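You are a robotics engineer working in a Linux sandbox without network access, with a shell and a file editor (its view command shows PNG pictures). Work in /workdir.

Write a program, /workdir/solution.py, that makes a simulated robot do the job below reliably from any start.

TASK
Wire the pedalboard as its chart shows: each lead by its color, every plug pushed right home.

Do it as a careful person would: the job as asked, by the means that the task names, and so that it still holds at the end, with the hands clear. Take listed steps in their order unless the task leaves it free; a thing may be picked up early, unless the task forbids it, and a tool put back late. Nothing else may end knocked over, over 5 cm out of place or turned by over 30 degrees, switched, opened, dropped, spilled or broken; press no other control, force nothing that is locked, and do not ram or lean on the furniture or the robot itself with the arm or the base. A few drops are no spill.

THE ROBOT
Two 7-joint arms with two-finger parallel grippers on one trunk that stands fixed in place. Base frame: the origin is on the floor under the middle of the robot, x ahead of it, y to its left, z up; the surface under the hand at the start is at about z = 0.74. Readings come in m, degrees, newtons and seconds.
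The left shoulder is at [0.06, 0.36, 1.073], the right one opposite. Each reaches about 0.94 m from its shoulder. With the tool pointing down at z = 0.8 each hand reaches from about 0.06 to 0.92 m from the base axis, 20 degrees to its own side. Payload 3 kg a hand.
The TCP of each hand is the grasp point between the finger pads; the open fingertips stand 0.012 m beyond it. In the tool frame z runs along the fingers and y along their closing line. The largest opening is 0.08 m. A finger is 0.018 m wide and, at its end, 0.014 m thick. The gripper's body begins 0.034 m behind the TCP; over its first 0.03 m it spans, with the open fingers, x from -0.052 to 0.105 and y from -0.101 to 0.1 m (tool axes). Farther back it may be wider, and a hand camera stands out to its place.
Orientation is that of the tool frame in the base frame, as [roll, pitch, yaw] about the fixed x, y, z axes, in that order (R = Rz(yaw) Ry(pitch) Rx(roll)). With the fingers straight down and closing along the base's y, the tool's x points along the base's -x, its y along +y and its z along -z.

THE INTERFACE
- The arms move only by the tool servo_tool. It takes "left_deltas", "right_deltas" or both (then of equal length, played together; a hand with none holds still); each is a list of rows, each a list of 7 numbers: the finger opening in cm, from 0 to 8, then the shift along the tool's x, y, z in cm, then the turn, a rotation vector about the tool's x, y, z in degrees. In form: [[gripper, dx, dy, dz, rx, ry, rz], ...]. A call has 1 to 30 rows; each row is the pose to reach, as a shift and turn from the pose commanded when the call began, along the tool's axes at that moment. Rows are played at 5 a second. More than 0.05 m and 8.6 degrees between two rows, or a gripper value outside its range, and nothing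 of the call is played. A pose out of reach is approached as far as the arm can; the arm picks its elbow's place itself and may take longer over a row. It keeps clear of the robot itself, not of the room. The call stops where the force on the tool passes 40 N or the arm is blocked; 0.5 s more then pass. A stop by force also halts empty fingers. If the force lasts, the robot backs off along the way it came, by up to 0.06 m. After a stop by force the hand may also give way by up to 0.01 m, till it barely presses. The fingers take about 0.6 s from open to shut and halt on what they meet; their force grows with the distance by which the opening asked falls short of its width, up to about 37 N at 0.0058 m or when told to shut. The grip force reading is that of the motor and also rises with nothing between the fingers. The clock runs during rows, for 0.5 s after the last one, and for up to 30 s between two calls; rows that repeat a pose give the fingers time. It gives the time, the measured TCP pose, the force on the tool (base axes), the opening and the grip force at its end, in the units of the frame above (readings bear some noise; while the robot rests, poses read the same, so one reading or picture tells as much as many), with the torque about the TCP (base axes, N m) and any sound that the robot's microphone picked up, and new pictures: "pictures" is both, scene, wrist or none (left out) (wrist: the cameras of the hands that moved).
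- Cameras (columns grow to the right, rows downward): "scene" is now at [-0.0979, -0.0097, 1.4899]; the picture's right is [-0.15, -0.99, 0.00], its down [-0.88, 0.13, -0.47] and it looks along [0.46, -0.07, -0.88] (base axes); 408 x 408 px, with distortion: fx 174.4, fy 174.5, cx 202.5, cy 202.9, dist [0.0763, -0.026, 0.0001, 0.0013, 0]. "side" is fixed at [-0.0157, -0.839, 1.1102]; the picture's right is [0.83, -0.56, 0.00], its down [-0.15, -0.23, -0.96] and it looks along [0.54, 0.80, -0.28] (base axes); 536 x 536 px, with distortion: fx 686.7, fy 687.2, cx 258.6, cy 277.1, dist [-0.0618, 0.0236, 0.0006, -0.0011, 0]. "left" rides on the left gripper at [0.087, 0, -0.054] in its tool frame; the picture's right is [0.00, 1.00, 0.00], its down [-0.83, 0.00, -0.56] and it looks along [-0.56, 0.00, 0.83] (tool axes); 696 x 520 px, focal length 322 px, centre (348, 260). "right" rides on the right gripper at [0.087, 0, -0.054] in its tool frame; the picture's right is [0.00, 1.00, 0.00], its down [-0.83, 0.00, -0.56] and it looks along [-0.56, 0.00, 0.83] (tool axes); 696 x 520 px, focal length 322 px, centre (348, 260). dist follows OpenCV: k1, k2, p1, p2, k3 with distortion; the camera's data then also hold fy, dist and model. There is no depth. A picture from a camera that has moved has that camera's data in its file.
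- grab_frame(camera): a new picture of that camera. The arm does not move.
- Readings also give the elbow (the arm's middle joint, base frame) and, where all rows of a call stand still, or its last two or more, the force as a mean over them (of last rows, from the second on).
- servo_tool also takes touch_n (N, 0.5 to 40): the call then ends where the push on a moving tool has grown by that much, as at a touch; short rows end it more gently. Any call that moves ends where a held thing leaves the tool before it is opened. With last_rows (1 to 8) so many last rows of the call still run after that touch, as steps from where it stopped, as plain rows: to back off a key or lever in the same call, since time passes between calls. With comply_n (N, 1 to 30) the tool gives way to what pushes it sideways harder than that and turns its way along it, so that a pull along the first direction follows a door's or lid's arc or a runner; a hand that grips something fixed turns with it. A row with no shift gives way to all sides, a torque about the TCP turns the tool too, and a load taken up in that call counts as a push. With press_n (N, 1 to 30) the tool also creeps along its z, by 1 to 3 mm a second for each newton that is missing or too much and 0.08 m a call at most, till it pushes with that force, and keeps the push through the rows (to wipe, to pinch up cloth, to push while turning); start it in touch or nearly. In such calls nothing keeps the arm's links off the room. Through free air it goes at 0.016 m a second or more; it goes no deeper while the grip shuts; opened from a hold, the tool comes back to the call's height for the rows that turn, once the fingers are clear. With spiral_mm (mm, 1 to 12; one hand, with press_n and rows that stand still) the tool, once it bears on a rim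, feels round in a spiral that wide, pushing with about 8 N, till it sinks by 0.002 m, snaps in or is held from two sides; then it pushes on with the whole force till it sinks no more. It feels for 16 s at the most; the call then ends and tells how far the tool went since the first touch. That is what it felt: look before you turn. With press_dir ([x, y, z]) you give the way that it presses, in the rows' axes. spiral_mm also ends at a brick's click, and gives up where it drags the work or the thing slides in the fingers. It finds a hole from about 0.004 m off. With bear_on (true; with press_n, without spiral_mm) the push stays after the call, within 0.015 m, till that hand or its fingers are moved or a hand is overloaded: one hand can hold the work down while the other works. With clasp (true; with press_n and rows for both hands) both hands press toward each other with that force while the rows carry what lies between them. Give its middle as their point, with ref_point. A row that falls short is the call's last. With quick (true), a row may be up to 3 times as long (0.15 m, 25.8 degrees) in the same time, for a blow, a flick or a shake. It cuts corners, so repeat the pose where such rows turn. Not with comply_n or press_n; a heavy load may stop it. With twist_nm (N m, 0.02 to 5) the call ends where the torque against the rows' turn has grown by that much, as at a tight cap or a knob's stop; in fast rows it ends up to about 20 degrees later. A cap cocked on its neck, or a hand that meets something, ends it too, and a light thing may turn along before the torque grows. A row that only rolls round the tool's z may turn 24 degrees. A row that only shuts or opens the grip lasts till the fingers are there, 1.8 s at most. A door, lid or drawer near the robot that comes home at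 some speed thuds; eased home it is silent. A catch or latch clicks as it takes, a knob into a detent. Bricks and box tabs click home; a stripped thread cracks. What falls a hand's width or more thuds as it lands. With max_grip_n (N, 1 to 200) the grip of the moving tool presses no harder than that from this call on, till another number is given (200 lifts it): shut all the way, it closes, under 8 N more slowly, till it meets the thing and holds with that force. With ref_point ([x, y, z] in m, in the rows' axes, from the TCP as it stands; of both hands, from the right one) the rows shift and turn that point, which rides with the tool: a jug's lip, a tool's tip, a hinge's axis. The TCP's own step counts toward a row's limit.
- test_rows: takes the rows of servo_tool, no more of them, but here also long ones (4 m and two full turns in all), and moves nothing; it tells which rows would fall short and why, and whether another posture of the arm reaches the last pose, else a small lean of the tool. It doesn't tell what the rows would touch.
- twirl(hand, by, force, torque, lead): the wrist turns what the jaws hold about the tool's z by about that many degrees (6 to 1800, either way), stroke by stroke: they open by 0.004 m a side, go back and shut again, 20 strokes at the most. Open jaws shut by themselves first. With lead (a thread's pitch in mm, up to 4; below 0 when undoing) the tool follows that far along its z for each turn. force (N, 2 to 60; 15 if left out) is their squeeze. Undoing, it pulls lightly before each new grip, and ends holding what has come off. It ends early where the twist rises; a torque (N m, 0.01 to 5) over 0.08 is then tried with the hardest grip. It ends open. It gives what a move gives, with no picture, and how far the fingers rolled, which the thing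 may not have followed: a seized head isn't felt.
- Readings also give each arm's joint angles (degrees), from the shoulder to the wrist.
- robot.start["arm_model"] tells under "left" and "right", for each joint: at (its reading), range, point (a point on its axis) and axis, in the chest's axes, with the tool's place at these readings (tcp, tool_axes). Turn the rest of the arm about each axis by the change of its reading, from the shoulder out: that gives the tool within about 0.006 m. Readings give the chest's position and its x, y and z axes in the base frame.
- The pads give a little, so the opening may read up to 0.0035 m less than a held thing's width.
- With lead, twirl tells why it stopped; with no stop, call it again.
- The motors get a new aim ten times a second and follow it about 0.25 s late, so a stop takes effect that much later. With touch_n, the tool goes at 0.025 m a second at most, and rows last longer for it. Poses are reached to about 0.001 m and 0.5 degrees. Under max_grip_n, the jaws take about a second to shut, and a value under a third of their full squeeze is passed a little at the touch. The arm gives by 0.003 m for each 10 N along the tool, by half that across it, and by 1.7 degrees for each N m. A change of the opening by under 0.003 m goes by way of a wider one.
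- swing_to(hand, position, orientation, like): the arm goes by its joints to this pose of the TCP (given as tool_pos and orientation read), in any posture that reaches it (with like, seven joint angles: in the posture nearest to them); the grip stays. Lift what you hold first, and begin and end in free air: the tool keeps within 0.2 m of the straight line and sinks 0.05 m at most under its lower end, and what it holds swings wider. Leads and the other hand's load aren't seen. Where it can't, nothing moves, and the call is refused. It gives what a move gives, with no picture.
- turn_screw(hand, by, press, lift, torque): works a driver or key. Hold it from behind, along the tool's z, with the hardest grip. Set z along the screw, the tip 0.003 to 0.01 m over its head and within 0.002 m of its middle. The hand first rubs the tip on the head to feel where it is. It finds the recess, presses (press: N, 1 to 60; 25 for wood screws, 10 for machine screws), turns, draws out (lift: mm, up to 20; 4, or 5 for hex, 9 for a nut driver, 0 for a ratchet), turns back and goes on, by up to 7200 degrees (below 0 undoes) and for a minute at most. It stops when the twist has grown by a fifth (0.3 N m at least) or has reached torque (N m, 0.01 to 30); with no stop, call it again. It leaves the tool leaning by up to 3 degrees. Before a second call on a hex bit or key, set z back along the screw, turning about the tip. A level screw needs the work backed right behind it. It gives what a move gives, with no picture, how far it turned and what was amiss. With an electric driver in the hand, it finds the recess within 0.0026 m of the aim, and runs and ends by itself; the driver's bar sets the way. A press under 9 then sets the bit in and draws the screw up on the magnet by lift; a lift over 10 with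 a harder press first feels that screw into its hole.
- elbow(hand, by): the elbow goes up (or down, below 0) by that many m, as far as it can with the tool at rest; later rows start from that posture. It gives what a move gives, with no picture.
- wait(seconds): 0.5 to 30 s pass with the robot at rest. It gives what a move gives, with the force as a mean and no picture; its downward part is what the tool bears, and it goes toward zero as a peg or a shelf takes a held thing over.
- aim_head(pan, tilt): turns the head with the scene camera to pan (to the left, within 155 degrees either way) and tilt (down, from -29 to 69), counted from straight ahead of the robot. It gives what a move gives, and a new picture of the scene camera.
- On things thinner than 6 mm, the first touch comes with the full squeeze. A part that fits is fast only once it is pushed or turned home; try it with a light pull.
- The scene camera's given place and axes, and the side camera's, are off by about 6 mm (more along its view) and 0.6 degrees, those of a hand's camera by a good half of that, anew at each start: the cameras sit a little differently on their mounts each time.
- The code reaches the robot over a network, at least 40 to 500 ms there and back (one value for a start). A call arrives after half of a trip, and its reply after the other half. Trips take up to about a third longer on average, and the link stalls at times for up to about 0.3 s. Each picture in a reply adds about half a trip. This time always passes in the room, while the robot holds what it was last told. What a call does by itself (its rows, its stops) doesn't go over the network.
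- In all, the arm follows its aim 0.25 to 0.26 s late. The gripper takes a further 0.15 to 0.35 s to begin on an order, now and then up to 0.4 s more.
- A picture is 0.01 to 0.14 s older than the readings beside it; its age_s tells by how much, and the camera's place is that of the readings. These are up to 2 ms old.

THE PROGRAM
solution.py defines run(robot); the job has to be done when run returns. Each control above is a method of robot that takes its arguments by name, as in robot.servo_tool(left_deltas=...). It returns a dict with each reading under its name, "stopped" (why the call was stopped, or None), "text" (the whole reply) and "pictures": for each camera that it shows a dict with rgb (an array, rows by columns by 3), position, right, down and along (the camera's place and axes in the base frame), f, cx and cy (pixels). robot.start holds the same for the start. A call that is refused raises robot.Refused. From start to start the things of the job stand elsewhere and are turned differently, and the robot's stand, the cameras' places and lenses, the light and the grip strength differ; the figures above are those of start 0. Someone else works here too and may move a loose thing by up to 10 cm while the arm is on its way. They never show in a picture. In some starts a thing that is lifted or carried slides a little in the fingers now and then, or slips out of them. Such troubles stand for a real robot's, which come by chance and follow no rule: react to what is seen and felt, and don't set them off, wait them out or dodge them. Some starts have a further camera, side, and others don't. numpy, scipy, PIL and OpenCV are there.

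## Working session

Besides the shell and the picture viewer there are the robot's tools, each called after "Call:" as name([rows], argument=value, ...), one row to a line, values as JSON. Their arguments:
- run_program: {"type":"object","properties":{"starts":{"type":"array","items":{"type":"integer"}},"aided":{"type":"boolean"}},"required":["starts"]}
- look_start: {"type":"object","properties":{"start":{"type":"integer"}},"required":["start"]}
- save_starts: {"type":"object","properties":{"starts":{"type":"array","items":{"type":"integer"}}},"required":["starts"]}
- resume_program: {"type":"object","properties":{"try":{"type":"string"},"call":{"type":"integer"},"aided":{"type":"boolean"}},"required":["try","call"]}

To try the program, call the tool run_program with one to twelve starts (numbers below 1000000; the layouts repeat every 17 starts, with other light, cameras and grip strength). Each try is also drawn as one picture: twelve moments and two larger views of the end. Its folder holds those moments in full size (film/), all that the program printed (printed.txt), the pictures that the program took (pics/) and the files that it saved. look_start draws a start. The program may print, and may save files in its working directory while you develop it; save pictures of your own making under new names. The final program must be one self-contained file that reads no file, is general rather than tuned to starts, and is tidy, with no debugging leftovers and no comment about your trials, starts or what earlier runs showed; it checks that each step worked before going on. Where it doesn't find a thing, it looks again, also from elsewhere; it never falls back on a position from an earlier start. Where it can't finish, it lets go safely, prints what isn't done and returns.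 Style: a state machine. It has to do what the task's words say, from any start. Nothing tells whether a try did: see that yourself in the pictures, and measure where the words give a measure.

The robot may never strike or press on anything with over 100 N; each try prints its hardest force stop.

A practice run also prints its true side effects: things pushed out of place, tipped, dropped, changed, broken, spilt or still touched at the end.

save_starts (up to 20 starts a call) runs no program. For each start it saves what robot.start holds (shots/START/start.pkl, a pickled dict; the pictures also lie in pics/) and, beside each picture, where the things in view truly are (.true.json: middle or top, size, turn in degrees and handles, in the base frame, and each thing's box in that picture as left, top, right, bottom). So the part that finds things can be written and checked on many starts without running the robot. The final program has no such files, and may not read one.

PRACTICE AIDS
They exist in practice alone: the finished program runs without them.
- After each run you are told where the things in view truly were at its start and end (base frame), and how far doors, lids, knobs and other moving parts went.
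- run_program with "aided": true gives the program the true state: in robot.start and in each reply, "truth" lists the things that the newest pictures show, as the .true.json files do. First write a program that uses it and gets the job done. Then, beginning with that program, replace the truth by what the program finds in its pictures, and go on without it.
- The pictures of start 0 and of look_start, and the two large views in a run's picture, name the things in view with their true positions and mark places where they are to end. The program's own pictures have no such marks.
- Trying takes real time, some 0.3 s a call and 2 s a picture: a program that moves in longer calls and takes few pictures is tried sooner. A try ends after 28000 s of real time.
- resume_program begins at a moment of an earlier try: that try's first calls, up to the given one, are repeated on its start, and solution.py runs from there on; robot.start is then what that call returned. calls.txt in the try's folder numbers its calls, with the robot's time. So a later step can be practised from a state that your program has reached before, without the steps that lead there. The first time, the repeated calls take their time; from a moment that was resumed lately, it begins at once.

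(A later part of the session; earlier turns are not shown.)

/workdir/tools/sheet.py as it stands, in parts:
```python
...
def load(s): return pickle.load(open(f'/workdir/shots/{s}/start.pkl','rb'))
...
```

```bash
cd /workdir; cat src/p_job.py; cat tools/dev.py tools/show.py tools/maps.py tools/state.py
```

```text
# ---------------------------------------------------------------- the job

SIDE = {"left": 1.0, "right": -1.0}
OTHER = {"left": "right", "right": "left"}
TRAVEL_Z = 0.87
CARRY_Z = 0.83
HOVER_Z = 0.82


@dataclass
class Errand:
    """One plug on its way to a jack. `held` is how it sits in the fingers."""
    hand: str
    grasp: Grasp
    jack: int
    direct: bool
    tail: Plug = None
    held: np.ndarray = None

    @property
    def plug(self):
        return self.grasp.plug


class Job:
    """The state machine. Each state is a method that returns the next one, or None at the end."""

    def __init__(self, robot):
        self.arms = Arms(robot)
        self.board = None
        self.boards = {}
        self.pictures = []
        self.wiring = {}
        self.plugged = {}
        self.errand = None
        self.tries = collections.Counter()

    def run(self):
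        state = self.find_board
        while state:
            self.tries[state.__name__] += 1
            dev("== %s t=%.0f" % (state.__name__, self.arms.reading["time"]))  #DEV
            state = state()

    # ------------------------------------------------------------ places

    def over_board(self, x, y, z, yaw=0.0, tilt=0.0):
        return Pose(self.board.to_base([x, y, z]), self.board.yaw + yaw, tilt)

    def parking(self, hand):
        return Pose(np.array([0.40, 0.70 * SIDE[hand], 1.04]), 0.0)

    def lookout(self, hand):
        return self.over_board(-0.085, 0.18 * SIDE[hand], 0.2, 0.0, -22.0)

    def travel(self, hand, goal):
        """Rises straight up, if need be, and goes through free air to the goal."""
        aim = self.arms.aim[hand]
        if np.abs(aim.values - goal.values).max() < 0.004:
            return True
        if aim.position[2] < TRAVEL_Z - 0.005:
            self.arms.move(hand, aim.at_height(TRAVEL_Z))
        return self.arms.swing(hand, goal)

    def shades(self, hand):
        return Shades(self.arms.view(hand), self.boards[hand], self.plugged)

    # ------------------------------------------------------------ the board and its chart

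    def find_board(self):
        arms = self.arms
        arms.opening = {hand: 0.08 for hand in HANDS}
        arms.move_both({hand: [Pose(np.array([0.45, 0.02 + 0.19 * SIDE[hand], 1.04]), 0.0, 8.0)]
                        for hand in HANDS}, look=True)
        views = [arms.view(hand) for hand in HANDS]
        for view in views:
            set_white(view)
        rough = locate_pedals(views)
        self.board, score = max((match_row(view, rough) for view in views), key=lambda match: match[1])
        return self.calibrate

    def calibrate(self):
        arms = self.arms
        for hand in HANDS:
            side, views = SIDE[hand], []
            self.travel(OTHER[hand], self.parking(OTHER[hand]))
            for x, y, z, yaw, tilt in ((-0.07, 0.12, 0.14, 0, 24), (-0.06, 0.10, 0.06, -40, 6), (-0.06, 0.06, 0.06, 40, 6),
                                       (-0.04, 0.10, 0.06, 0, -14), (-0.06, 0.10, 0.045, 0, 4)):
                arms.move(hand, self.over_board(x, y * side, z, yaw * side, tilt), look=True)
                views.append(arms.view(hand))
            for reach in (0.012, 0.003):
                sightings = [(view, spot_jacks(view, self.board, reach, self.plugged)) for view in views]
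                self.board, miss = adjust(sightings, self.board, arms.cameras[hand])
            self.boards[hand] = self.board
            dev(hand, miss, self.board.origin * 1000, self.board.yaw, arms.cameras[hand].error[:3] * 1000)  #DEV
        return self.study_chart

    def study_chart(self):
        self.travel("right", self.over_board(-0.02, 0.0, 0.33, 0.0, 28.0))
        self.wiring = read_chart(self.arms.view("right"))
        return self.survey

    # ------------------------------------------------------------ choosing a plug

    def open_jacks(self, colour):
        return [index for index in self.wiring[colour] if index not in self.plugged]

    def survey(self):
        arms = self.arms
        if not any(self.open_jacks(colour) for colour in self.wiring) or self.tries["survey"] > LIMIT:
            return self.finish
        for hand in sorted(HANDS, key=lambda hand: arms.aim[hand].position[1] * SIDE[hand]):
            self.travel(hand, self.lookout(hand))
        arms.opening = {hand: 0.08 for hand in HANDS}
        arms.move_both({hand: [arms.aim[hand]] for hand in HANDS}, look=True)
        self.pictures = [self.shades(hand) for hand in HANDS]
        choices = []
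        for colour in self.wiring:
            jacks = self.open_jacks(colour)
            if not jacks:
                continue
            plugs = merge_plugs([plug for shades in self.pictures for plug in shades.plugs(colour)])
            plugs = sorted(plugs[:len(jacks)], key=lambda plug: -self.board.to_board(plug.centre)[1])
            distance = min([-self.board.to_board(plug.centre)[0] for plug in plugs], default=0.0)
            for plug, jack in zip(plugs, jacks):
                options = grasps(plug, self.picture_of(plug.centre))
                tail = next((other for other in plugs if other is not plug), None)
                if options:
                    rank = options[0].cost + 150 * min(distance, 0.12) + 20 * distance - 25 * (len(jacks) == 1)
                    choices.append((rank, options, jack, tail))
                dev("  ", colour, jack, plug_text(self, plug), "none" if not options else grasp_text(options[0]))  #DEV
        for _, options, jack, tail in sorted(choices, key=lambda choice: choice[0]):
            self.errand = self.assign(options[0], jack, tail)
            if self.errand:
                return self.approach
        return self.finish

    def picture_of(self, point):
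        return min(self.pictures, key=lambda shades: np.linalg.norm(shades.view.eye - point))

    def heading(self, plug, jack):
        """The plug's yaw, counted so that turning it back to the board's leaves no loop in its cable."""
        first = [index for index in self.wiring[plug.colour] if index in self.plugged]
        if not first:
            return self.board.yaw + wrap(plug.yaw - self.board.yaw)
        chord = self.board.to_board(plug.root) - [-plug.shape.body - plug.shape.cone, JACK_Y[first[0]], 0.0]
        bearing = wrap(np.degrees(np.arctan2(chord[1], chord[0])) - 180.0)
        bend = bearing + wrap(plug.yaw - self.board.yaw - 180.0 - bearing)
        return self.board.yaw + bend + (180.0 if JACK_Y[jack] > JACK_Y[first[0]] else -180.0)

    def unwound(self, grasp, yaw):
        """The same grasp with the plug's yaw counted near the given one."""
        turns = 360.0 * round((yaw - grasp.plug.yaw) / 360.0)
        return replace(grasp, plug=replace(grasp.plug, yaw=grasp.plug.yaw + turns), pose=replace(grasp.pose, yaw=grasp.pose.yaw + turns))

    def assign(self, grasp, jack, tail):
        """The errand for the hand that does it with the least strain; it may stop short of the jack."""
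        grasp = self.unwound(grasp, self.heading(grasp.plug, jack))
        chains = self.arms.chains
        pick = {hand: chains[hand].strain([self.top_view(grasp), grasp.pose]) for hand in HANDS}
        whole = {hand: max(pick[hand], chains[hand].strain([self.at_jack(jack)])) for hand in HANDS}
        dev("   strain", grasp.plug.colour, jack, "%.0f" % grasp.pose.yaw, np.round([*pick.values(), *whole.values()], 2))  #DEV
        for strains in (whole, pick):
            hand = min(HANDS, key=lambda hand: strains[hand] - 0.5 * SIDE[hand] * grasp.pose.position[1])
            if strains[hand] < 1.0:
                return Errand(hand, grasp, jack, strains is whole, tail)
        return None

    def at_jack(self, jack):
        return self.over_board(-0.012, JACK_Y[jack], 0.007, 0.0, 4.0)

    # ------------------------------------------------------------ picking it up

    def top_view(self, grasp):
        """The pose that has the camera right above the plug."""
        pose = Pose(grasp.plug.centre, grasp.pose.yaw, -15.0)
        camera = pose.axes @ self.arms.cameras["left"].given_place
        return pose.shifted(-camera).at_height(TRAVEL_Z)

    def approach(self):
        arms, errand = self.arms, self.errand
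        hand, plug = errand.hand, errand.plug
        dev("  ", hand, plug.colour, errand.jack, plug_text(self, plug), grasp_text(errand.grasp))  #DEV
        self.board = self.boards[hand]
        self.travel(OTHER[hand], self.parking(OTHER[hand]))
        self.travel(hand, self.top_view(errand.grasp))
        arms.move(hand, look=True)
        top = self.shades(hand)
        near = [found for found in top.plugs(plug.colour)
                if np.linalg.norm(found.centre - plug.centre) < 0.05 and abs(wrap(found.yaw - plug.yaw)) < 40]
        if not near:
            return self.survey
        seen = max(near, key=lambda found: found.score)
        plug = replace(seen, yaw=plug.yaw + wrap(seen.yaw - plug.yaw))
        hover = errand.grasp.pose.shifted(plug.centre - errand.plug.centre).at_height(HOVER_Z)
        self.travel(hand, hover.at_height(TRAVEL_Z))
        arms.move(hand, hover, look=True)
        close = self.shades(hand)
        rough = [replace(plug, centre=plug.centre + UP * z) for z in np.arange(0.0, 0.04, 0.003)]
        fits = [close.plug_scores(plug.colour, trial.centre[None], plug.axis[None])[0] for trial in rough]
        plug = triangulate(rough[int(np.argmax(fits))], [top, close], np.array([0.003, 0.003, 0.003, 6.0, 8.0]))
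        options = grasps(plug, top)
        options = [option for option in options if abs(option.pose.yaw - hover.yaw) < 35]
        if plug.score < 0.5 or not options:
            return self.survey
        errand.grasp = options[0]
        dev("   fit", plug_text(self, plug), grasp_text(errand.grasp))  #DEV
        return self.take

    def settle(self, hand, goal, tolerance, **options):
        """Moves to the goal and corrects by the readings till the tool is there."""
        arms = self.arms
        arrived = arms.move(hand, goal, rest=1, **options)
        for _ in range(3):
            miss = goal.values - arms.pose(hand).values
            if not arrived or (np.linalg.norm(miss[:3]) < tolerance and np.abs(miss[3:]).max() < 0.5):
                break
            arrived = arms.move(hand, Pose.of(arms.aim[hand].values + miss), rest=1)
        return arrived

    def take(self):
        arms, errand = self.arms, self.errand
        hand, grasp, plug = errand.hand, errand.grasp, errand.plug
        arms.opening[hand] = grasp.opening
        arms.move(hand, grasp.pose.at_height(HOVER_Z))
        self.settle(hand, grasp.pose.shifted(0.022 * UP), 0.0007, step=0.015)
        down = arms.move(hand, arms.aim[hand].shifted(-0.022 * UP), step=0.004, rest=1, touch_n=4.0)
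        dev("   down", down, arms.reading["stopped"], (arms.frame(hand)[0] - grasp.pose.position) * 1000, arms.force(hand))  #DEV
        arms.move(hand, opening=0.0, rest=4)
        position, axes = arms.frame(hand)
        local = (plug.centre - position) @ axes
        errand.held = np.array([-local[0], local[2], plug.pitch - arms.pose(hand).tilt])
        dev("   shut %.1f" % (1000 * arms.width(hand)), errand.held * [1000, 1000, 1], arms.force(hand))  #DEV
        lifted = arms.move(hand, arms.aim[hand].at_height(0.80), step=0.005, touch_n=6.0, look=True)
        dev("   lifted", lifted, "%.1f" % (1000 * arms.width(hand)), arms.force(hand))  #DEV
        arms.view(hand)
        if arms.width(hand) < 0.001:
            return self.survey
        if (abs(arms.width(hand) - (2 * plug.shape.radius - 0.0015)) > 0.0015 or not errand.direct or abs(grasp.skew) > 35
                or errand.held[1] > 0.0105):
            return self.lay_down
        return self.carry

    def resting_place(self):
        """A clear spot of the table, well off the board, from which the held plug can go to its jack."""
        errand, board = self.errand, self.board
        plug, chains = errand.plug, self.arms.chains
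        first = [index for index in self.wiring[plug.colour] if index in self.plugged]
        here = self.arms.aim[errand.hand]
        maps = [(shades.view, shades.clutter(but=plug.colour) + ramp(shades.chroma, 0.25, 0.35) * (1 - shades.share(plug.colour)))
                for shades in self.pictures]
        side = np.sign(wrap(plug.yaw - board.yaw)) if not first else np.sign(plug.yaw - board.yaw)
        options = []
        for x, y, yaw in grid(np.arange(-0.23, -0.099, 0.01), np.arange(-0.28, 0.281, 0.02), side * np.array([10.0, 35.0, 60.0])).reshape(-1, 3):
            pose = self.over_board(x, y, 0.014 - JACK_HEIGHT, yaw, 4.0)
            if first and np.hypot(x + 0.04 - 0.03 * np.cos(np.radians(yaw)), y - JACK_Y[first[0]]) > 0.62 * CABLE_LENGTH[plug.colour]:
                continue
            view, clutter = min(maps, key=lambda entry: np.linalg.norm(entry[0].eye - pose.position))
            taken = in_the_way(lambda points: lookup(clutter, view.project(points * [1, 1, 0] + UP * TABLE_Z)), pose.position, pose.yaw, 0.03)
            away = np.linalg.norm(pose.position[:2] - here.position[:2])
            options.append((20 * taken.sum() + 6 * away + 8 * max(0.0, x + 0.14), pose))
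        for _, pose in sorted(options, key=lambda option: option[0])[:60]:
            if (clearance(board, self.plugged, pose.position + hand_points(0.04) @ pose.axes.T) > 0.02
                    and chains[errand.hand].strain([pose]) < 1.0
                    and min(chains[hand].strain([pose, self.at_jack(errand.jack)]) for hand in HANDS) < 0.8):
                return pose
        return errand.grasp.pose

    def lay_down(self):
        arms, errand = self.arms, self.errand
        hand = errand.hand
        place = self.resting_place()
        dev("   place", self.board.to_board(place.position) * 1000, place.yaw - self.board.yaw)  #DEV
        arms.move(hand, arms.aim[hand].at_height(CARRY_Z), *self.draw_tail(), place.at_height(CARRY_Z), step=0.02, swing=6.0, look=True)
        arms.view(hand)
        arms.move(hand, place.at_height(0.775), step=0.015)
        arms.move(hand, place.at_height(0.7555), step=0.004, touch_n=3.0)
        arms.move(hand, opening=min(arms.width(hand) + 0.015, 0.08), rest=3)
        arms.move(hand, arms.aim[hand].at_height(TRAVEL_Z), step=0.02, look=True)
        arms.view(hand)
        return self.survey

    def draw_tail(self):
        """A detour that drags the lead's other plug off the board, if it lies too near to be taken."""
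        errand, board = self.errand, self.board
        tail, errand.tail = errand.tail, None
        if tail is None:
            return []
        spot = board.to_board(tail.centre)
        lack = spot[0] + 0.025 + 0.095 * abs(np.sin(np.radians(tail.yaw - board.yaw)))
        if lack < 0:
            return []
        side = np.sign(board.to_board(errand.plug.centre)[1] - spot[1])
        span = CABLE_LENGTH[tail.colour] + 2 * tail.shape.cone + tail.shape.body
        height = 0.55 * span
        x, y, _ = spot + (0.72 * span + 0.03 + lack) * direction(side * 145.0)
        dev("   draw", x, y, height)  #DEV
        return [self.over_board(max(x, -0.3), y, height - JACK_HEIGHT, side * 45.0, 0.0)]

    # ------------------------------------------------------------ plugging it in

    def held_plug(self, pose):
        """Where the plug in the fingers is when the tool has this pose."""
        ahead, depth, pitch = self.errand.held
        return replace(self.errand.plug, centre=pose.position + pose.axes @ [-ahead, 0.0, depth], yaw=pose.yaw, pitch=pose.tilt + pitch)

    def before_jack(self, gap):
        """The tool's pose that has the pin in line with its jack, its tip this far before the pedal."""
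        pose = self.over_board(-gap, JACK_Y[self.errand.jack], 0.0, 0.0, float(np.clip(-self.errand.held[2], -6.0, 30.0)))
        return pose.shifted(pose.position - self.held_plug(pose).tip)

    def carry(self):
        arms, errand = self.arms, self.errand
        hand, plug = errand.hand, errand.plug
        start = arms.aim[hand].at_height(CARRY_Z)
        goal = self.before_jack(0.03).at_height(CARRY_Z)
        first = [index for index in self.wiring[plug.colour] if index in self.plugged]
        if first:
            way = self.u_turn(start, goal, first[0])
        else:
            way = [start, *(self.draw_tail() or [replace(self.before_jack(0.10).at_height(CARRY_Z), yaw=(start.yaw + 2 * goal.yaw) / 3)]), goal]
        arms.move(hand, *way, step=0.02, swing=6.0, look=True)
        arms.view(hand)
        dev("   carried %.1f" % (1000 * arms.width(hand)), arms.reading["stopped"], arms.force(hand))  #DEV
        if arms.width(hand) < 0.004:
            return self.survey
        return self.insert

    def u_turn(self, start, goal, first):
        """A way along which the cable from the jack `first` bends as an ever tighter arc."""
        length = CABLE_LENGTH[self.errand.plug.colour]
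        end = -180.0 if JACK_Y[self.errand.jack] > JACK_Y[first] else 180.0
        shares = np.linspace(0.0, 1.0, 9)
        bends = np.radians(end + (1 - shares) * (start.yaw - goal.yaw))
        arc = -length * np.column_stack([np.sinc(bends / np.pi), bends / 2 * np.sinc(bends / 2 / np.pi) ** 2, 0 * bends])
        bulges = (arc - arc[0] - np.outer(shares, arc[-1] - arc[0])) @ self.board.axes.T
        return [Pose.of(start.values + share * (goal.values - start.values)).shifted(0.7 * bulge) for share, bulge in zip(shares, bulges)]

    def insert(self):
        arms, errand = self.arms, self.errand
        hand, shape = errand.hand, errand.plug.shape
        arms.move(hand, self.before_jack(0.03), step=0.012, look=True)
        view = arms.view(hand)
        found = spot_jacks(view, self.board, 0.003, self.plugged)
        if len(found) >= 2:
            board, miss = adjust([(view, found)], self.board)
            dev("   jacks", [i for i, _ in found], "%.2f" % miss, (board.jack(errand.jack) - self.board.jack(errand.jack)) * 1000)  #DEV
        self.settle(hand, self.before_jack(0.005), 0.0003, step=0.01)
        normal = self.board.axes[:, 0]

        def push(depth, force):
            tip = self.board.to_board(self.held_plug(arms.pose(hand)).tip)
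            arms.move(hand, arms.aim[hand].shifted((depth - tip[0]) * normal), step=0.002, rest=2, touch_n=force)
            tip = self.board.to_board(self.held_plug(arms.pose(hand)).tip) - [0.0, JACK_Y[errand.jack], 0.0]
            dev("   push", force, tip * 1000, arms.force(hand) @ self.board.axes, arms.heard, bool(arms.reading["stopped"]))  #DEV
            return tip, arms.force(hand) @ self.board.axes

        for attempt in range(5):
            tip, force = push(0.006, 8.0)
            if tip[0] > 0.0035:
                tip, force = push(shape.pin + 0.008, 24.0)
            if "snap" in arms.heard:
                break
            arms.move(hand, look=True); arms.view(hand)  #DEV
            shift = self.board.axes @ (np.clip(0.00025 * force, -0.001, 0.001) * [0, 1, 1])
            arms.move(hand, arms.aim[hand].shifted(shift - (0.002 if tip[0] < 0.003 else 0.0) * normal), rest=1)
        else:
            arms.move(hand, self.before_jack(0.03), step=0.005)
            return self.lay_down
        self.plugged[errand.jack] = errand.plug.colour
        arms.move(hand, look=True); arms.view(hand)  #DEV
        arms.move(hand, opening=2 * shape.radius + 0.004, rest=3)
        arms.move(hand, arms.aim[hand].shifted(0.025 * UP), step=0.006, look=True)
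        arms.view(hand)
        return self.survey

    def finish(self):
        for hand in sorted(HANDS, key=lambda hand: self.arms.aim[hand].position[1] * SIDE[hand]):
            self.travel(hand, self.lookout(hand))
        self.arms.move_both({hand: [self.arms.aim[hand]] for hand in HANDS}, look=True); [self.arms.view(h) for h in HANDS]  #DEV
        return None


def run(robot):
    Job(robot).run()
import sys,glob,pickle,json,time
import numpy as np
src=''.join(open(f).read() for f in sorted(glob.glob('/workdir/src/[a-y]_*.py')))
open('/tmp/sol_dev.py','w').write(src); sys.path.insert(0,'/tmp')
from sol_dev import *
def old_views(path):
    L=pickle.load(open(path,'rb')); cams={}; V=[]
    for c in L:
        h=c['hand']
        if h not in cams: cams[h]=Camera(c,*c['tcp'])
        v=View(cams[h],c['rgb'],*c['tcp'],c['width']); v.hand=h; V.append(v)
    return cams,V
def save(name,im):
    if im.dtype!=np.uint8: im=np.clip(im*160,0,255).astype(np.uint8)
    cv2.imwrite('/workdir/view/'+name+'.png',im[:,:,::-1] if im.ndim==3 else im)
def tile(ims,cols):
    H=max(i.shape[0] for i in ims);W=max(i.shape[1] for i in ims)
    ims=[np.pad(i,((0,H-i.shape[0]),(0,W-i.shape[1]),(0,0))) for i in ims]
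    while len(ims)%cols: ims.append(ims[0]*0)
    return np.vstack([np.hstack(ims[i:i+cols]) for i in range(0,len(ims),cols)])
def run_views(run,final=True):
    run=sorted(glob.glob(f'/workdir/runs/{run}*'))[0]
    L=pickle.load(open(run+'/views.pkl','rb')); files={}
    for f in glob.glob(run+'/pics/*.png'):
        if f.endswith(('left.png','right.png')):
            im=np.ascontiguousarray(cv2.imread(f)[:,:,::-1]); files[int(im.sum())]=(f,im)
    cams={};V=[]
    for c in L:
        h=c['hand']
        if h not in cams:
            k=Camera.__new__(Camera); k.f=322.4; k.centre=np.array([347.5,259.5]); k.given_place,k.given_axes=c['given']; k.white=c['white']; k.correct(c['error']); cams[h]=k
        if final: cams[h].white=c['white']; cams[h].correct(c['error'])
    for c in L:
        f,im=files[c['sum']]
        v=View(cams[c['hand']],im,c['tcp'],c['axes'],c['opening']); v.hand=c['hand']; v.tag=c['tag']; v.file=f; v.time=c['time']; v.extra=c.get('extra',{}); V.append(v)
    return cams,V
def draw_plug(im,v,p,col=(0,255,255),k=1):
    a,b=v.project(np.array([p.root,p.tip]))*k
    cv2.line(im,tuple(map(int,a)),tuple(map(int,b)),col,1); cv2.circle(im,tuple(map(int,b)),3,col,1)
def held_pose(v,held):
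    a,d,p=held; c=v.tcp+v.axes@[-a,0,d]; ax=v.axes@np.array([-np.cos(np.radians(p)),0,-np.sin(np.radians(p))]); return c,ax
def zoom(v,shape,c,ax,k=5,half=(34,60),gain=None,col=(0,255,255)):
    u=v.project(c+ax*0.002); x0,y0=int(u[0])-half[0],int(u[1])-half[1]-8
    im=np.pad(v.rgb,((200,200),(200,200),(0,0)))[y0+200:y0+2*half[1]+200,x0+200:x0+2*half[0]+200].astype(np.float32)/v.camera.white
    im=np.clip(255*(im/1.2)**.7,0,255).astype(np.uint8)
    im=cv2.resize(im,None,fx=k,fy=k,interpolation=cv2.INTER_CUBIC)
    n=unit(np.cross(ax,UP)); m=np.cross(ax,n); t=np.linspace(0,2*np.pi,24)[:,None]; h=shape.body/2
    for s,r in ((h,shape.radius),(-h,shape.radius),(-h,shape.cone_radius),(-h-shape.cone,shape.cable_radius),(h+shape.pin,shape.pin_radius)):
        for p in (v.project(c+s*ax+r*(np.cos(t)*n+np.sin(t)*m))-[x0,y0]+.5)*k: cv2.circle(im,(int(p[0]),int(p[1])),1,col,-1)
    return np.ascontiguousarray(im[::-1,::-1])
"""show.py RUN t0 t1 [cols scale] : montage of logged views in a time window (turned so that the board is up)"""
import sys; sys.path.insert(0,'/workdir/tools')
from dev import *
run=sys.argv[1]; cams,V=run_views(run)
sel=sys.argv[2]
if '-' in sel:
    t0,t1=map(float,sel.split('-')); S=[v for v in V if t0<=v.time<=t1]
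else:
    S=[min(V,key=lambda v:abs(v.time-float(t[:-1] if t[-1] in 'lr' else t))+(1e3 if t[-1] in 'lr' and v.hand[0]!=t[-1] else 0)) for t in sel.split(',')]
cols=int(sys.argv[3]) if len(sys.argv)>3 else 3; k=float(sys.argv[4]) if len(sys.argv)>4 else 0.6
ims=[]
for v in S:
    im=np.clip(255*(v.image/1.4)**.8,0,255).astype(np.uint8)[::-1,::-1]
    im=cv2.resize(im,None,fx=k,fy=k,interpolation=cv2.INTER_AREA)
    cv2.putText(im,'%s %s %.0f'%(v.hand[0],v.tag,v.time),(4,14),0,0.5,(255,255,0),1)
    ims.append(im)
save('a',tile(ims,cols)); print([(v.hand[0],v.tag,round(v.time)) for v in S])
"""maps.py RUN [t0-t1] [cols] [mm per px]: top-down maps of the surveys of a run"""
import sys; sys.path.insert(0,'/workdir/tools')
from dev import *
def ortho(views,b,step=0.0014):
    pts=b.to_base(grid(np.arange(0.03,-0.30,-step),np.arange(0.38,-0.40,-step),[0.008-JACK_HEIGHT])[:,:,0])
    out=np.zeros(pts.shape,np.float32); best=np.full(pts.shape[:2],9.0)
    for v in views:
        im,ok=v.sample(pts,cv2.GaussianBlur(v.image,(0,0),0.5)); d=np.linalg.norm(pts-v.eye,axis=-1)+5*(~ok); m=d<best; out[m]=im[m]; best[m]=d[m]
    return np.clip(255*(out/1.45)**.85,0,255).astype(np.uint8)
def maps(run,t0=0,t1=1e9,step=0.0014):
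    cams,V=run_views(run); G={}
    for v in V:
        if v.tag in('survey','finish','look_over','check') and t0<=v.time<=t1: G.setdefault(round(v.time),[]).append(v)
    ims=[]
    for t,g in G.items():
        im=ortho(g,Board(*g[0].extra['board']),step); cv2.putText(im,'%s %d'%(run.split('start')[-1],t),(4,im.shape[0]-6),0,0.5,(255,255,0),2); ims.append(im)
    return ims
if __name__=='__main__':
    t0,t1=map(float,sys.argv[2].split('-')) if len(sys.argv)>2 else (0,1e9)
    ims=[i for r in sys.argv[1].split(',') for i in maps(r,t0,t1,float(sys.argv[4])/1000 if len(sys.argv)>4 else 0.002)]
    save('a',tile(ims,int(sys.argv[3]) if len(sys.argv)>3 else 4))
import sys,pickle,glob,numpy as np
run=sorted(glob.glob(f'/workdir/runs/{sys.argv[1]}*'))[0]; t=float(sys.argv[2]) if len(sys.argv)>2 else 1e9
L=pickle.load(open(run+'/views.pkl','rb')); S={}
for c in L:
    S[c['hand']]=dict(given=[x.tolist() for x in c['given']],white=c['white'].tolist(),error=c['error'].tolist())
    if c['extra'].get('wiring') and (c['time']<=t or 'board' not in S): S.update(board=list(map(float,c['extra']['board'])),wiring=c['extra']['wiring'],plugged=c['extra']['plugged'])
import os
S['arm_model']=pickle.load(open(run+'/model.pkl','rb')) if os.path.exists(run+'/model.pkl') else pickle.load(open('/workdir/shots/%s/start.pkl'%run.split('start')[-1],'rb'))['arm_model']
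print('_STATE =',S)
```

View /workdir/start0/pics/000_scene.png

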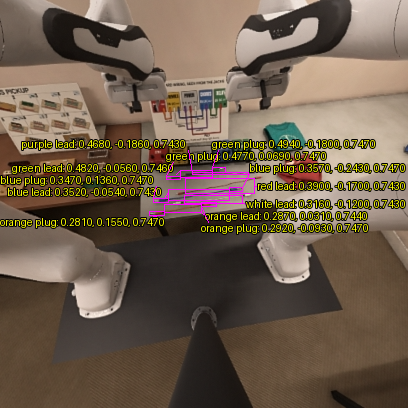

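```bash
cd /workdir; python3 tools/maps.py 011_start0,011_start3,011_start4,011_start7,011_start10,011_start11 0-90 2 1.1; ls runs/011_start0; head -60 runs/011_start0/log.txt
```

```text
calls.txt
film
film.png
log.txt
model.pkl
pics
printed.txt
solution.py
views.pkl
== find_board t=0
== calibrate t=2
left 0.24292056241268403 [532.  -93.6 786.1] -3.9215742584387936 [-1.5 -2.1  6.7]
right 0.2627345482253508 [532.4 -93.6 785.2] -3.816446122657583 [ 1.4 -0.9 -2.3]
== study_chart t=37
== survey t=42
   orange 1 (d267 y223 h6.1 yaw97 p0 s1.00) [skew0 tilt4 open28 along-2 cost0.3]
   orange 2 (d242 y-9 h6.1 yaw-83 p0 s1.00) [skew0 tilt4 open22 along-6 cost0.9]
   blue 4 (d200 y208 h6.1 yaw97 p0 s1.00) [skew0 tilt4 open28 along-2 cost0.1]
   blue 8 (d168 y-151 h5.2 yaw-86 p0 s1.00) [skew0 tilt4 open28 along-2 cost0.1]
   green 10 (d65 y148 h6.1 yaw95 p0 s0.95) [skew58 tilt24 open61 along-3 cost3.2]
   green 11 (d34 y-83 h6.1 yaw-81 p0 s0.99) [skew-64 tilt24 open67 along2 cost11.8]
   white 3 (d222 y133 h6.1 yaw94 p0 s1.00) [skew0 tilt4 open19 along-2 cost0.2]
   white 7 (d207 y-214 h5.2 yaw-89 p0 s0.96) [skew0 tilt4 open25 along-2 cost0.1]
   purple 5 (d51 y75 h6.1 yaw90 p0 s1.00) [skew64 tilt24 open69 along-7 cost7.5]
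   purple 9 (d69 y-269 h5.2 yaw-93 p0 s0.89) [skew-64 tilt14 open69 along-2 cost3.0]
   red 6 (d169 y121 h5.2 yaw99 p0 s1.00) [skew0 tilt4 open19 along-6 cost2.0]
   red 12 (d107 y-292 h5.2 yaw-82 p0 s0.97) [skew0 tilt4 open25 along-2 cost0.1]
   strain green 10 34 [0.6 0.5 0.6 0.5]
== approach t=49
   right green 10 (d65 y148 h6.1 yaw95 p0 s0.95) [skew58 tilt24 open61 along-3 cost3.2]
   fit (d66 y149 h6.4 yaw93 p0 s0.95) [skew58 tilt24 open55 along-2 cost4.2]
== take t=63
   down True None [-0.6 -0.3 -0.3] [0.2 0.3 1.4]
   shut 12.2 [  1.8  10.2 -24. ] [-0.9 -0.1  2.9]
   lifted True 12.2 [-0.2  0.2  0.1]
== lay_down t=73
   place [-140.  140.  -32.] 10.0
   draw -0.26608490290640957 0.07949979575629548 0.1287
== survey t=86
   orange 1 (d268 y223 h6.1 yaw97 p0 s1.00) [skew0 tilt4 open28 along-2 cost0.1]
   orange 2 (d242 y-8 h6.1 yaw-83 p0 s1.00) [skew0 tilt4 open22 along-2 cost1.2]
   blue 4 (d200 y208 h6.1 yaw95 p0 s1.00) [skew0 tilt4 open28 along-2 cost0.1]
   blue 8 (d168 y-151 h5.2 yaw-85 p0 s1.00) [skew0 tilt4 open28 along-2 cost1.4]
   green 10 (d149 y188 h6.1 yaw59 p0 s0.90) [skew0 tilt4 open28 along-2 cost0.1]
   green 11 (d211 y-30 h5.2 yaw-96 p0 s0.97) [skew0 tilt4 open22 along2 cost1.2]
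   white 3 (d223 y132 h6.1 yaw95 p0 s1.00) [skew0 tilt4 open19 along-2 cost0.4]
   white 7 (d207 y-213 h5.2 yaw-89 p0 s0.94) [skew0 tilt4 open25 along-2 cost0.1]
   purple 5 (d52 y80 h6.1 yaw72 p0 s1.00) [skew51 tilt14 open50 along-2 cost2.8]
   purple 9 (d68 y-259 h5.2 yaw-86 p0 s0.83) [skew-64 tilt4 open69 along-2 cost2.7]
   red 6 (d168 y120 h5.2 yaw85 p0 s1.00) [skew0 tilt4 open19 along-2 cost4.5]
   red 12 (d107 y-289 h5.2 yaw-78 p0 s0.92) [skew0 tilt4 open25 along-2 cost0.1]
   strain purple 9 -26 [inf 0.3 inf 0.3]
== approach t=93
   right purple 9 (d68 y-259 h5.2 yaw-86 p0 s0.83) [skew-64 tilt4 open69 along-2 cost2.7]
   fit (d68 y-256 h5.3 yaw-86 p0 s1.00) [skew-64 tilt4 open69 along-2 cost2.7]
== take t=104
   down True None [ 0.  -1.3 -0.3] [-0.9 -0.1  1. ]
   shut 10.2 [ 0.4  7.8 -4. ] [0.1 0.1 0.2]
   lifted True 10.2 [ 0.   0.  -0.2]
== lay_down t=116
   place [-140. -260.  -32.] -10.0
   draw -0.3332151147413117 -0.11701813781959475 0.19085000000000002
   !! move failed in move lay_down None {'right': array([-103.7,  122.8,   81.1,  -30.4,   -3.5,   -0.1])} {'right': array([-23., -99.,  80., 174.,  80.,  99.,  27.])}
== survey t=130
   orange 1 (d268 y223 h6.1 yaw98 p0 s1.00) [skew0 tilt4 open28 along-2 cost0.2]
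   orange 2 (d242 y-8 h6.1 yaw-83 p0 s1.00) [skew0 tilt4 open22 along-2 cost1.5]
   blue 4 (d200 y209 h6.1 yaw97 p0 s1.00) [skew0 tilt4 open28 along-2 cost0.1]
   blue 8 (d168 y-152 h5.2 yaw-85 p0 s1.00) [skew0 tilt4 open28 along-2 cost1.4]
   green 10 (d149 y187 h6.1 yaw58 p0 s0.91) [skew0 tilt4 open28 along-2 cost0.1]
```

View /workdir/view/a.png

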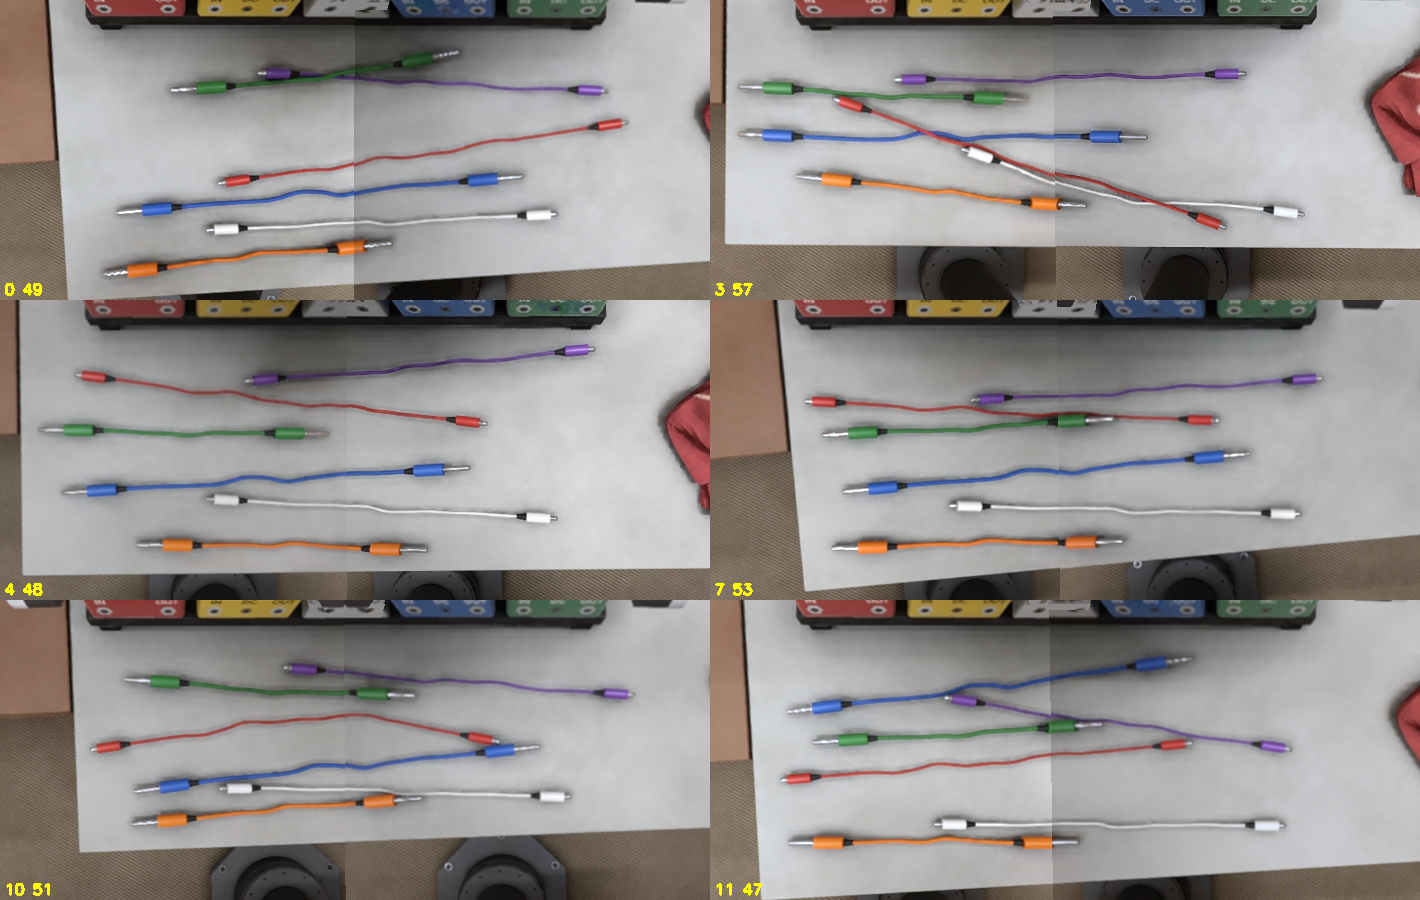

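```bash
cd /workdir; python3 tools/maps.py 011_start4,011_start7 60-900 4 2.0; grep -c . runs/011_start4/log.txt; python3 -c "
import cv2; print(cv2.imread('/workdir/view/a.png').shape)"
```

```text
166
(660, 1560, 3)
```

View /workdir/view/a.png

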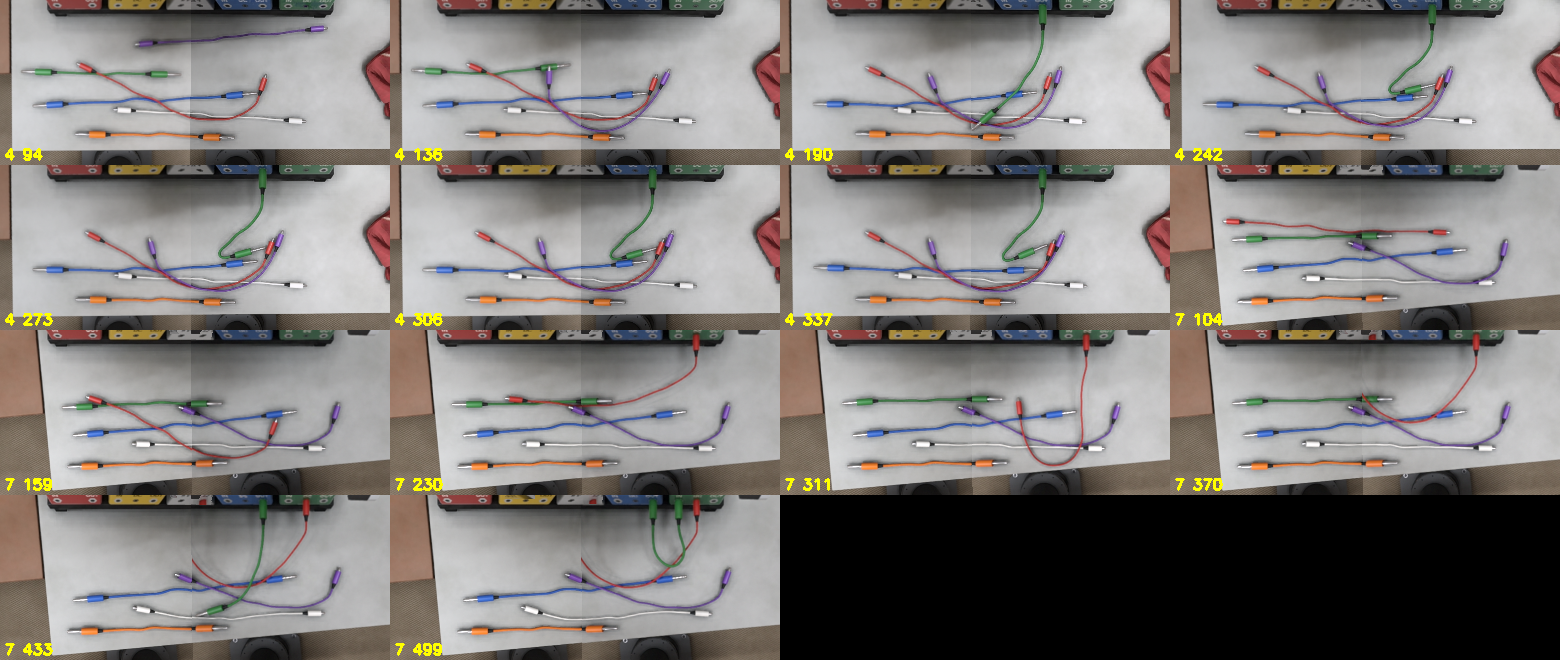

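```bash
cd /workdir; grep -h -E "push|jacks" runs/011_start*/log.txt | head -70; cat /tmp/exp.py | head -50; python3 - <<'E'
import pickle
s=pickle.load(open('/workdir/shots/0/start.pkl','rb')); print(s['arm_model']['left']['range'])
E
```

```text
   jacks [2, 3, 7, 8] 0.23 [-0.4  0.2 -0.1]
   push 8.0 [3.2 0.1 0.2] [-5.9 -1.1 -0.6]  False
   push 8.0 [ 4.2 -0.1  0.2] [-8.5  0.3  2. ]  False
   push 24.0 [8.8 0.1 0.1] [ 0.1 -0.9 -0.8] snap True
   jacks [6, 7, 11, 12, 13] 0.11 [-0.   0.   0.1]
   push 8.0 [-0.5  0.2 -0.1] [ 0.9 -0.2  0.4]  True
   push 8.0 [4.2 0.  0.3] [-6.5 -0.6  3.5]  False
   push 24.0 [ 9.4 -0.   0. ] [-25.3  -2.1   7.1] snap False
   push 8.0 [ 0.5 -0.3 -0.1] [-1.2 -0.7  2.2]  True
   push 8.0 [ 4.6 -0.3 -0.1] [-5.5 -1.9  2.1]  False
   push 24.0 [10.  -0.  -0.2] [-22.2  -4.5   7.8] snap False
   jacks [6, 7, 11, 12] 0.05 [-0.2 -0.1  0.1]
   push 8.0 [ 3.6  0.1 -1. ] [-4.6 -2.2  0.9]  False
   push 24.0 [10.8  0.4 -1.2] [-23.2  -5.5   5.7] snap False
   jacks [2, 3, 7, 8] 0.22 [0.2 0.1 0.1]
   push 8.0 [ 3.9 -0.2  0.2] [-5.4  0.1  0.8]  False
   push 24.0 [10.4 -0.2 -0.4] [-22.8   0.7   6.2] snap False
   jacks [3, 4, 8] 0.18 [ 0.1  0.3 -0.1]
   push 8.0 [ 4.1 -0.3 -0.4] [-5.9  0.6 -0.6]  False
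   push 24.0 [11.4 -0.3 -0.6] [-23.5   3.4   4. ] snap False
   push 8.0 [ 3.8 -0.  -0.2] [-5.5 -0.   1.8]  False
   push 24.0 [12.6 -0.7 -0.2] [-19.1   3.9   5.2] snap False
   jacks [1, 4, 6, 7] 0.13 [-0.1 -0.   0.1]
   push 8.0 [ 2.6  0.9 -1.4] [-1.3 -0.8 -0.6]  True
   push 8.0 [ 5.8  0.3 -1.3] [-0.8 -2.3  0.3]  False
   push 24.0 [30.8 -0.2 -2. ] [-18.5  -7.1   5.5] snap False
   jacks [5, 6, 8, 11, 12] 0.14 [ 0.1 -0.   0.2]
   push 8.0 [ 7.   0.2 -0.8] [-0.8 -0.2 -2.8]  False
   push 24.0 [29.6 -0.  -0.8] [-20.1  -1.4   4.8] snap False
   jacks [1, 5, 6] 0.02 [0.7 0.2 0. ]
   push 8.0 [ 4.5 -0.1  0.4] [-5.5 -1.2  0.7]  False
   push 24.0 [10.3 -0.   0.2] [-23.6  -4.8   6.2] snap False
   jacks [5, 9, 10] 0.16 [ 0.4  0.3 -0.1]
   push 8.0 [-0.2  0.1  0.4] [ 0.9 -0.9  1.7]  True
   push 8.0 [3.6 0.  0.4] [-5.7 -0.1  3.4]  False
   push 24.0 [11.4  0.1 -0.7] [-22.9  -3.8   7. ] snap False
   jacks [6, 11, 12] 0.10 [0.5 0.  0.1]
   push 8.0 [ 4.7 -0.  -0.1] [-5.8 -2.   1.8]  False
   push 24.0 [10.4 -0.  -0.9] [-23.7  -2.6   7.8] snap False
   jacks [7, 10, 13] 0.24 [-0.2 -0.1  0.1]
   push 8.0 [ 5.3  0.1 -0.9] [-1.3 -0.4 -3. ]  False
   push 24.0 [30.9  0.1 -0.6] [-19.8   4.7   3.7] snap False
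   jacks [7, 8, 13] 0.23 [ 0.2  0.1 -0. ]
   push 8.0 [6.5 0.  0.3] [-0.1 -0.1 -0.4]  False
   push 24.0 [33.1 -4.3  6.6] [-10.6  -0.5  11.2]  False
   push 8.0 [9.5 0.3 1.1] [-0.1  0.  -0.3]  False
   push 24.0 [34.1 -3.5  6.5] [-9.9  0.8 10.8]  False
   push 8.0 [ 8.1 -0.3  2.8] [ 0.1 -0.2 -0.3]  False
   push 24.0 [34.6 -1.6  5.9] [-7.8 -0.   5.9]  False
   push 8.0 [8.  0.2 3. ] [-0.2 -0.6 -0.3]  False
   push 24.0 [35.2 -1.7  6. ] [-7.1  0.9  5.4]  False
   push 8.0 [ 7.6 -0.1  4.9] [-0.1 -0.1 -0.2]  False
   push 24.0 [35.2 -1.3  6.2] [-4.6  0.6  3.4]  False
   jacks [11, 12] 0.14 [ 4.3 -1.4 -0.1]
   push 8.0 [ 5.2 -0.6 -1. ] [-1.7 -1.2  0.6]  False
   push 24.0 [13.2 -0.7 -0.8] [-11.8  -0.5   2.8] snap False
   push 8.0 [ 6.2 -0.8 -0.2] [-1.6 -1.1 -2.2]  False
   push 24.0 [14.1 -0.8 -0.5] [-7.4  2.1 -0.6] snap False
   jacks [7, 10, 13] 0.20 [-0.7  0.1 -0.1]
   push 8.0 [ 5.7  0.3 -0.2] [-0.3  0.3 -1.7]  False
   push 24.0 [30.7  0.3 -0.8] [-19.2  11.4   5. ] snap True
   jacks [9, 10] 0.21 [-0.6 -0.  -0. ]
   push 8.0 [ 0.8 -1.4 -1. ] [-1.5  0.2  0. ]  True
   push 8.0 [ 0.9 -1.  -0.9] [-0.7 -0.1  1.1]  True
   push 8.0 [ 4.3 -0.4  0.6] [-5.4  2.6  3.7]  True
   push 24.0 [ 9.7 -0.1  0.5] [-0.3  0.7 -0.7] snap True
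   jacks [3, 4, 8, 9] 0.22 [-0.1 -0.1  0.1]
   push 8.0 [ 2.1  0.9 -0.2] [-0.9  0.7  0.4]  True
   push 8.0 [ 1.8  0.6 -0.5] [-1.5  1.9  0.6]  True
   push 8.0 [ 1.9  1.  -1.2] [-7.6  0.3  0.4]  True
_STATE = {'left': {'given': [[0.08739999999999992, -0.0005000000000000177, -0.0532999999999999], [[0.001195361443259102, -0.8267974861641044, -0.5624984337611418], [0.9999992650167854, 0.0011023267129972036, 0.0005048184890973362], [0.00020267439179910696, -0.5624986237747925, 0.8267981961606807]]], 'white': [177.0, 167.0, 151.0], 'error': [-0.0002239809838429994, 0.0028327275586349943, 0.0007680759261978862, -0.0035456633797960433, 0.0010321332954742564, 7.308309426662159e-05]}, 'right': {'given': [[0.08609999999999995, -0.002500000000000006, -0.0532999999999999], [[0.001497559896653844, -0.8269998817847957, -0.5622001003577729], [0.9999988485361229, 0.0013764699005607839, 0.0006389499521524122], [0.00024543998133830236, -0.5622004098704899, 0.8270009908704274]]], 'white': [174.0, 165.0, 147.0], 'error': [-0.0041401680870259815, 0.003265858834003186, 0.0035338512941052256, -0.0003352388199905854, 0.00042743451914709356, 0.001987443493299603]}, 'board': [0.6317038098795478, -0.11082119149197074, 0.7857357945718378, -3.3895375336174], 'wiring': {'orange': [1, 2], 'blue': [4, 8], 'green': [10, 11], 'white': [3, 7], 'purple': [5, 9], 'red': [6, 12]}, 'plugged': {}, 'arm_model': {'left': {'at': [12.66, 3.26, 6.71, 115.96, -0.44, 60.8, 19.59], 'range': [[-164.0, 164.0], [-99.0, 99.0], [-164.0, 164.0], [6.0, 174.0], [-164.0, 164.0], [-33.0, 179.0], [-209.0, 119.0]], 'point': [[0.06, 0.36, 0.0], [0.06, 0.36, 0.0], [0.0775, 0.3561, 0.3155], [0.1552, 0.3287, 0.3108], [0.5092, 0.2035, 0.1955], [0.5092, 0.2035, 0.1955], [0.5921, 0.174, 0.0886]], 'axis': [[0.0, 0.0, -1.0], [0.2192, 0.9757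, 0.0], [-0.0555, 0.0125, -0.9984], [0.3315, 0.9434, -0.0066], [-0.8225, 0.2925, 0.4878], [0.335, 0.9422, 0.0], [-0.0001, 0.0, 1.0]], 'slides': [False, False, False, False, False, False, False], 'tcp': [0.5921, 0.174, -0.0114], 'tool_axes': [[-1.0, -0.0003, -0.0001], [-0.0003, 1.0, 0.0], [0.0001, 0.0, -1.0]]}, 'right': {'at': [6.03, 1.24, 4.69, 123.39, -0.13, 55.37, 10.77], 'range': [[-164.0, 164.0], [-99.0, 99.0], [-164.0, 164.0], [6.0, 174.0], [-164.0, 164.0], [-33.0, 179.0], [-209.0, 119.0]], 'point': [[0.06, -0.36, 0.0], [0.06, -0.36, 0.0], [0.0668, -0.3593, 0.3159], [0.1478, -0.3439, 0.3141], [0.5043, -0.2762, 0.1639], [0.5043, -0.2762, 0.1639], [0.5908, -0.2597, 0.0569]], 'axis': [[0.0, 0.0, 1.0], [-0.1051, 0.9945, 0.0], [0.0215, 0.0023, 0.9998], [-0.1861, 0.9825, 0.0018], [0.8083, 0.1541, -0.5682], [-0.1873, 0.9823, 0.0], [0.0, 0.0, -1.0]], 'slides': [False, False, False, False, False, False, False], 'tcp': [0.5908, -0.2597, -0.0431], 'tool_axes': [[-1.0, -0.0004, 0.0], [-0.0004, 1.0, 0.0], [0.0, 0.0, -1.0]]}}}
LIMIT=7
def run(robot):
    j=_resume(robot,''); a=j.arms; hand='right'; a.opening[hand]=0.0
    t=robot.start['time']; colour,jack=('blue',4) if t<150 else ('white',3)
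    plug=Plug(colour,np.zeros(3),0.0); e=j.errand=Errand(hand,Grasp(plug,a.aim[hand],0,0,0),jack,True)
    v=a.view(hand); h=measure_hold(v,colour,np.array([0.001,0,0.007,-4.0]))[0]; e.held=h[[0,2,3]]; n=j.board.axes[:,0]
    def tip(): return (j.board.to_board(j.held_plug(a.pose(hand)).tip)-[0,JACK_Y[jack],0])*1000
    for off,mode in (((0.003,0.0),'plain'),((0.0,0.002),'plain'),((0.0,-0.002),'plain'),((0.002,0.0),'plain'),((0.002,0.0025),'spiral'),((-0.003,-0.002),'spiral')):
        j.settle(hand,j.before_jack(0.005).shifted(j.board.axes@[0,*off]),0.0003,step=0.01)
        ok=a.move(hand,a.aim[hand].shifted(0.011*n),step=0.002,rest=2,touch_n=8.0)
        print(off,mode,ok,tip(),a.force(hand)@j.board.axes,a.reading['time'])
        if mode=='spiral':
            a.move(hand,rest=3,press_n=8.0,spiral_mm=5,press_dir=(a.aim[hand].axes.T@n).tolist())
            print('  spiral',tip(),a.force(hand)@j.board.axes,a.reading['time'],a.heard,'|',a.reading['stopped'],'|',a.reading['text'][:500])
            a.aim[hand]=a.pose(hand)
        a.move(hand,a.aim[hand].shifted(-(tip()[0]/1000+0.012)*n),step=0.004,look=True)
        h=measure_hold(a.view(hand),colour,h)[0]; e.held=h[[0,2,3]]; print('   hold',h*[1000,1000,1000,1])
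[[-164.0, 164.0], [-99.0, 99.0], [-164.0, 164.0], [6.0, 174.0], [-164.0, 164.0], [-33.0, 179.0], [-209.0, 119.0]]
```

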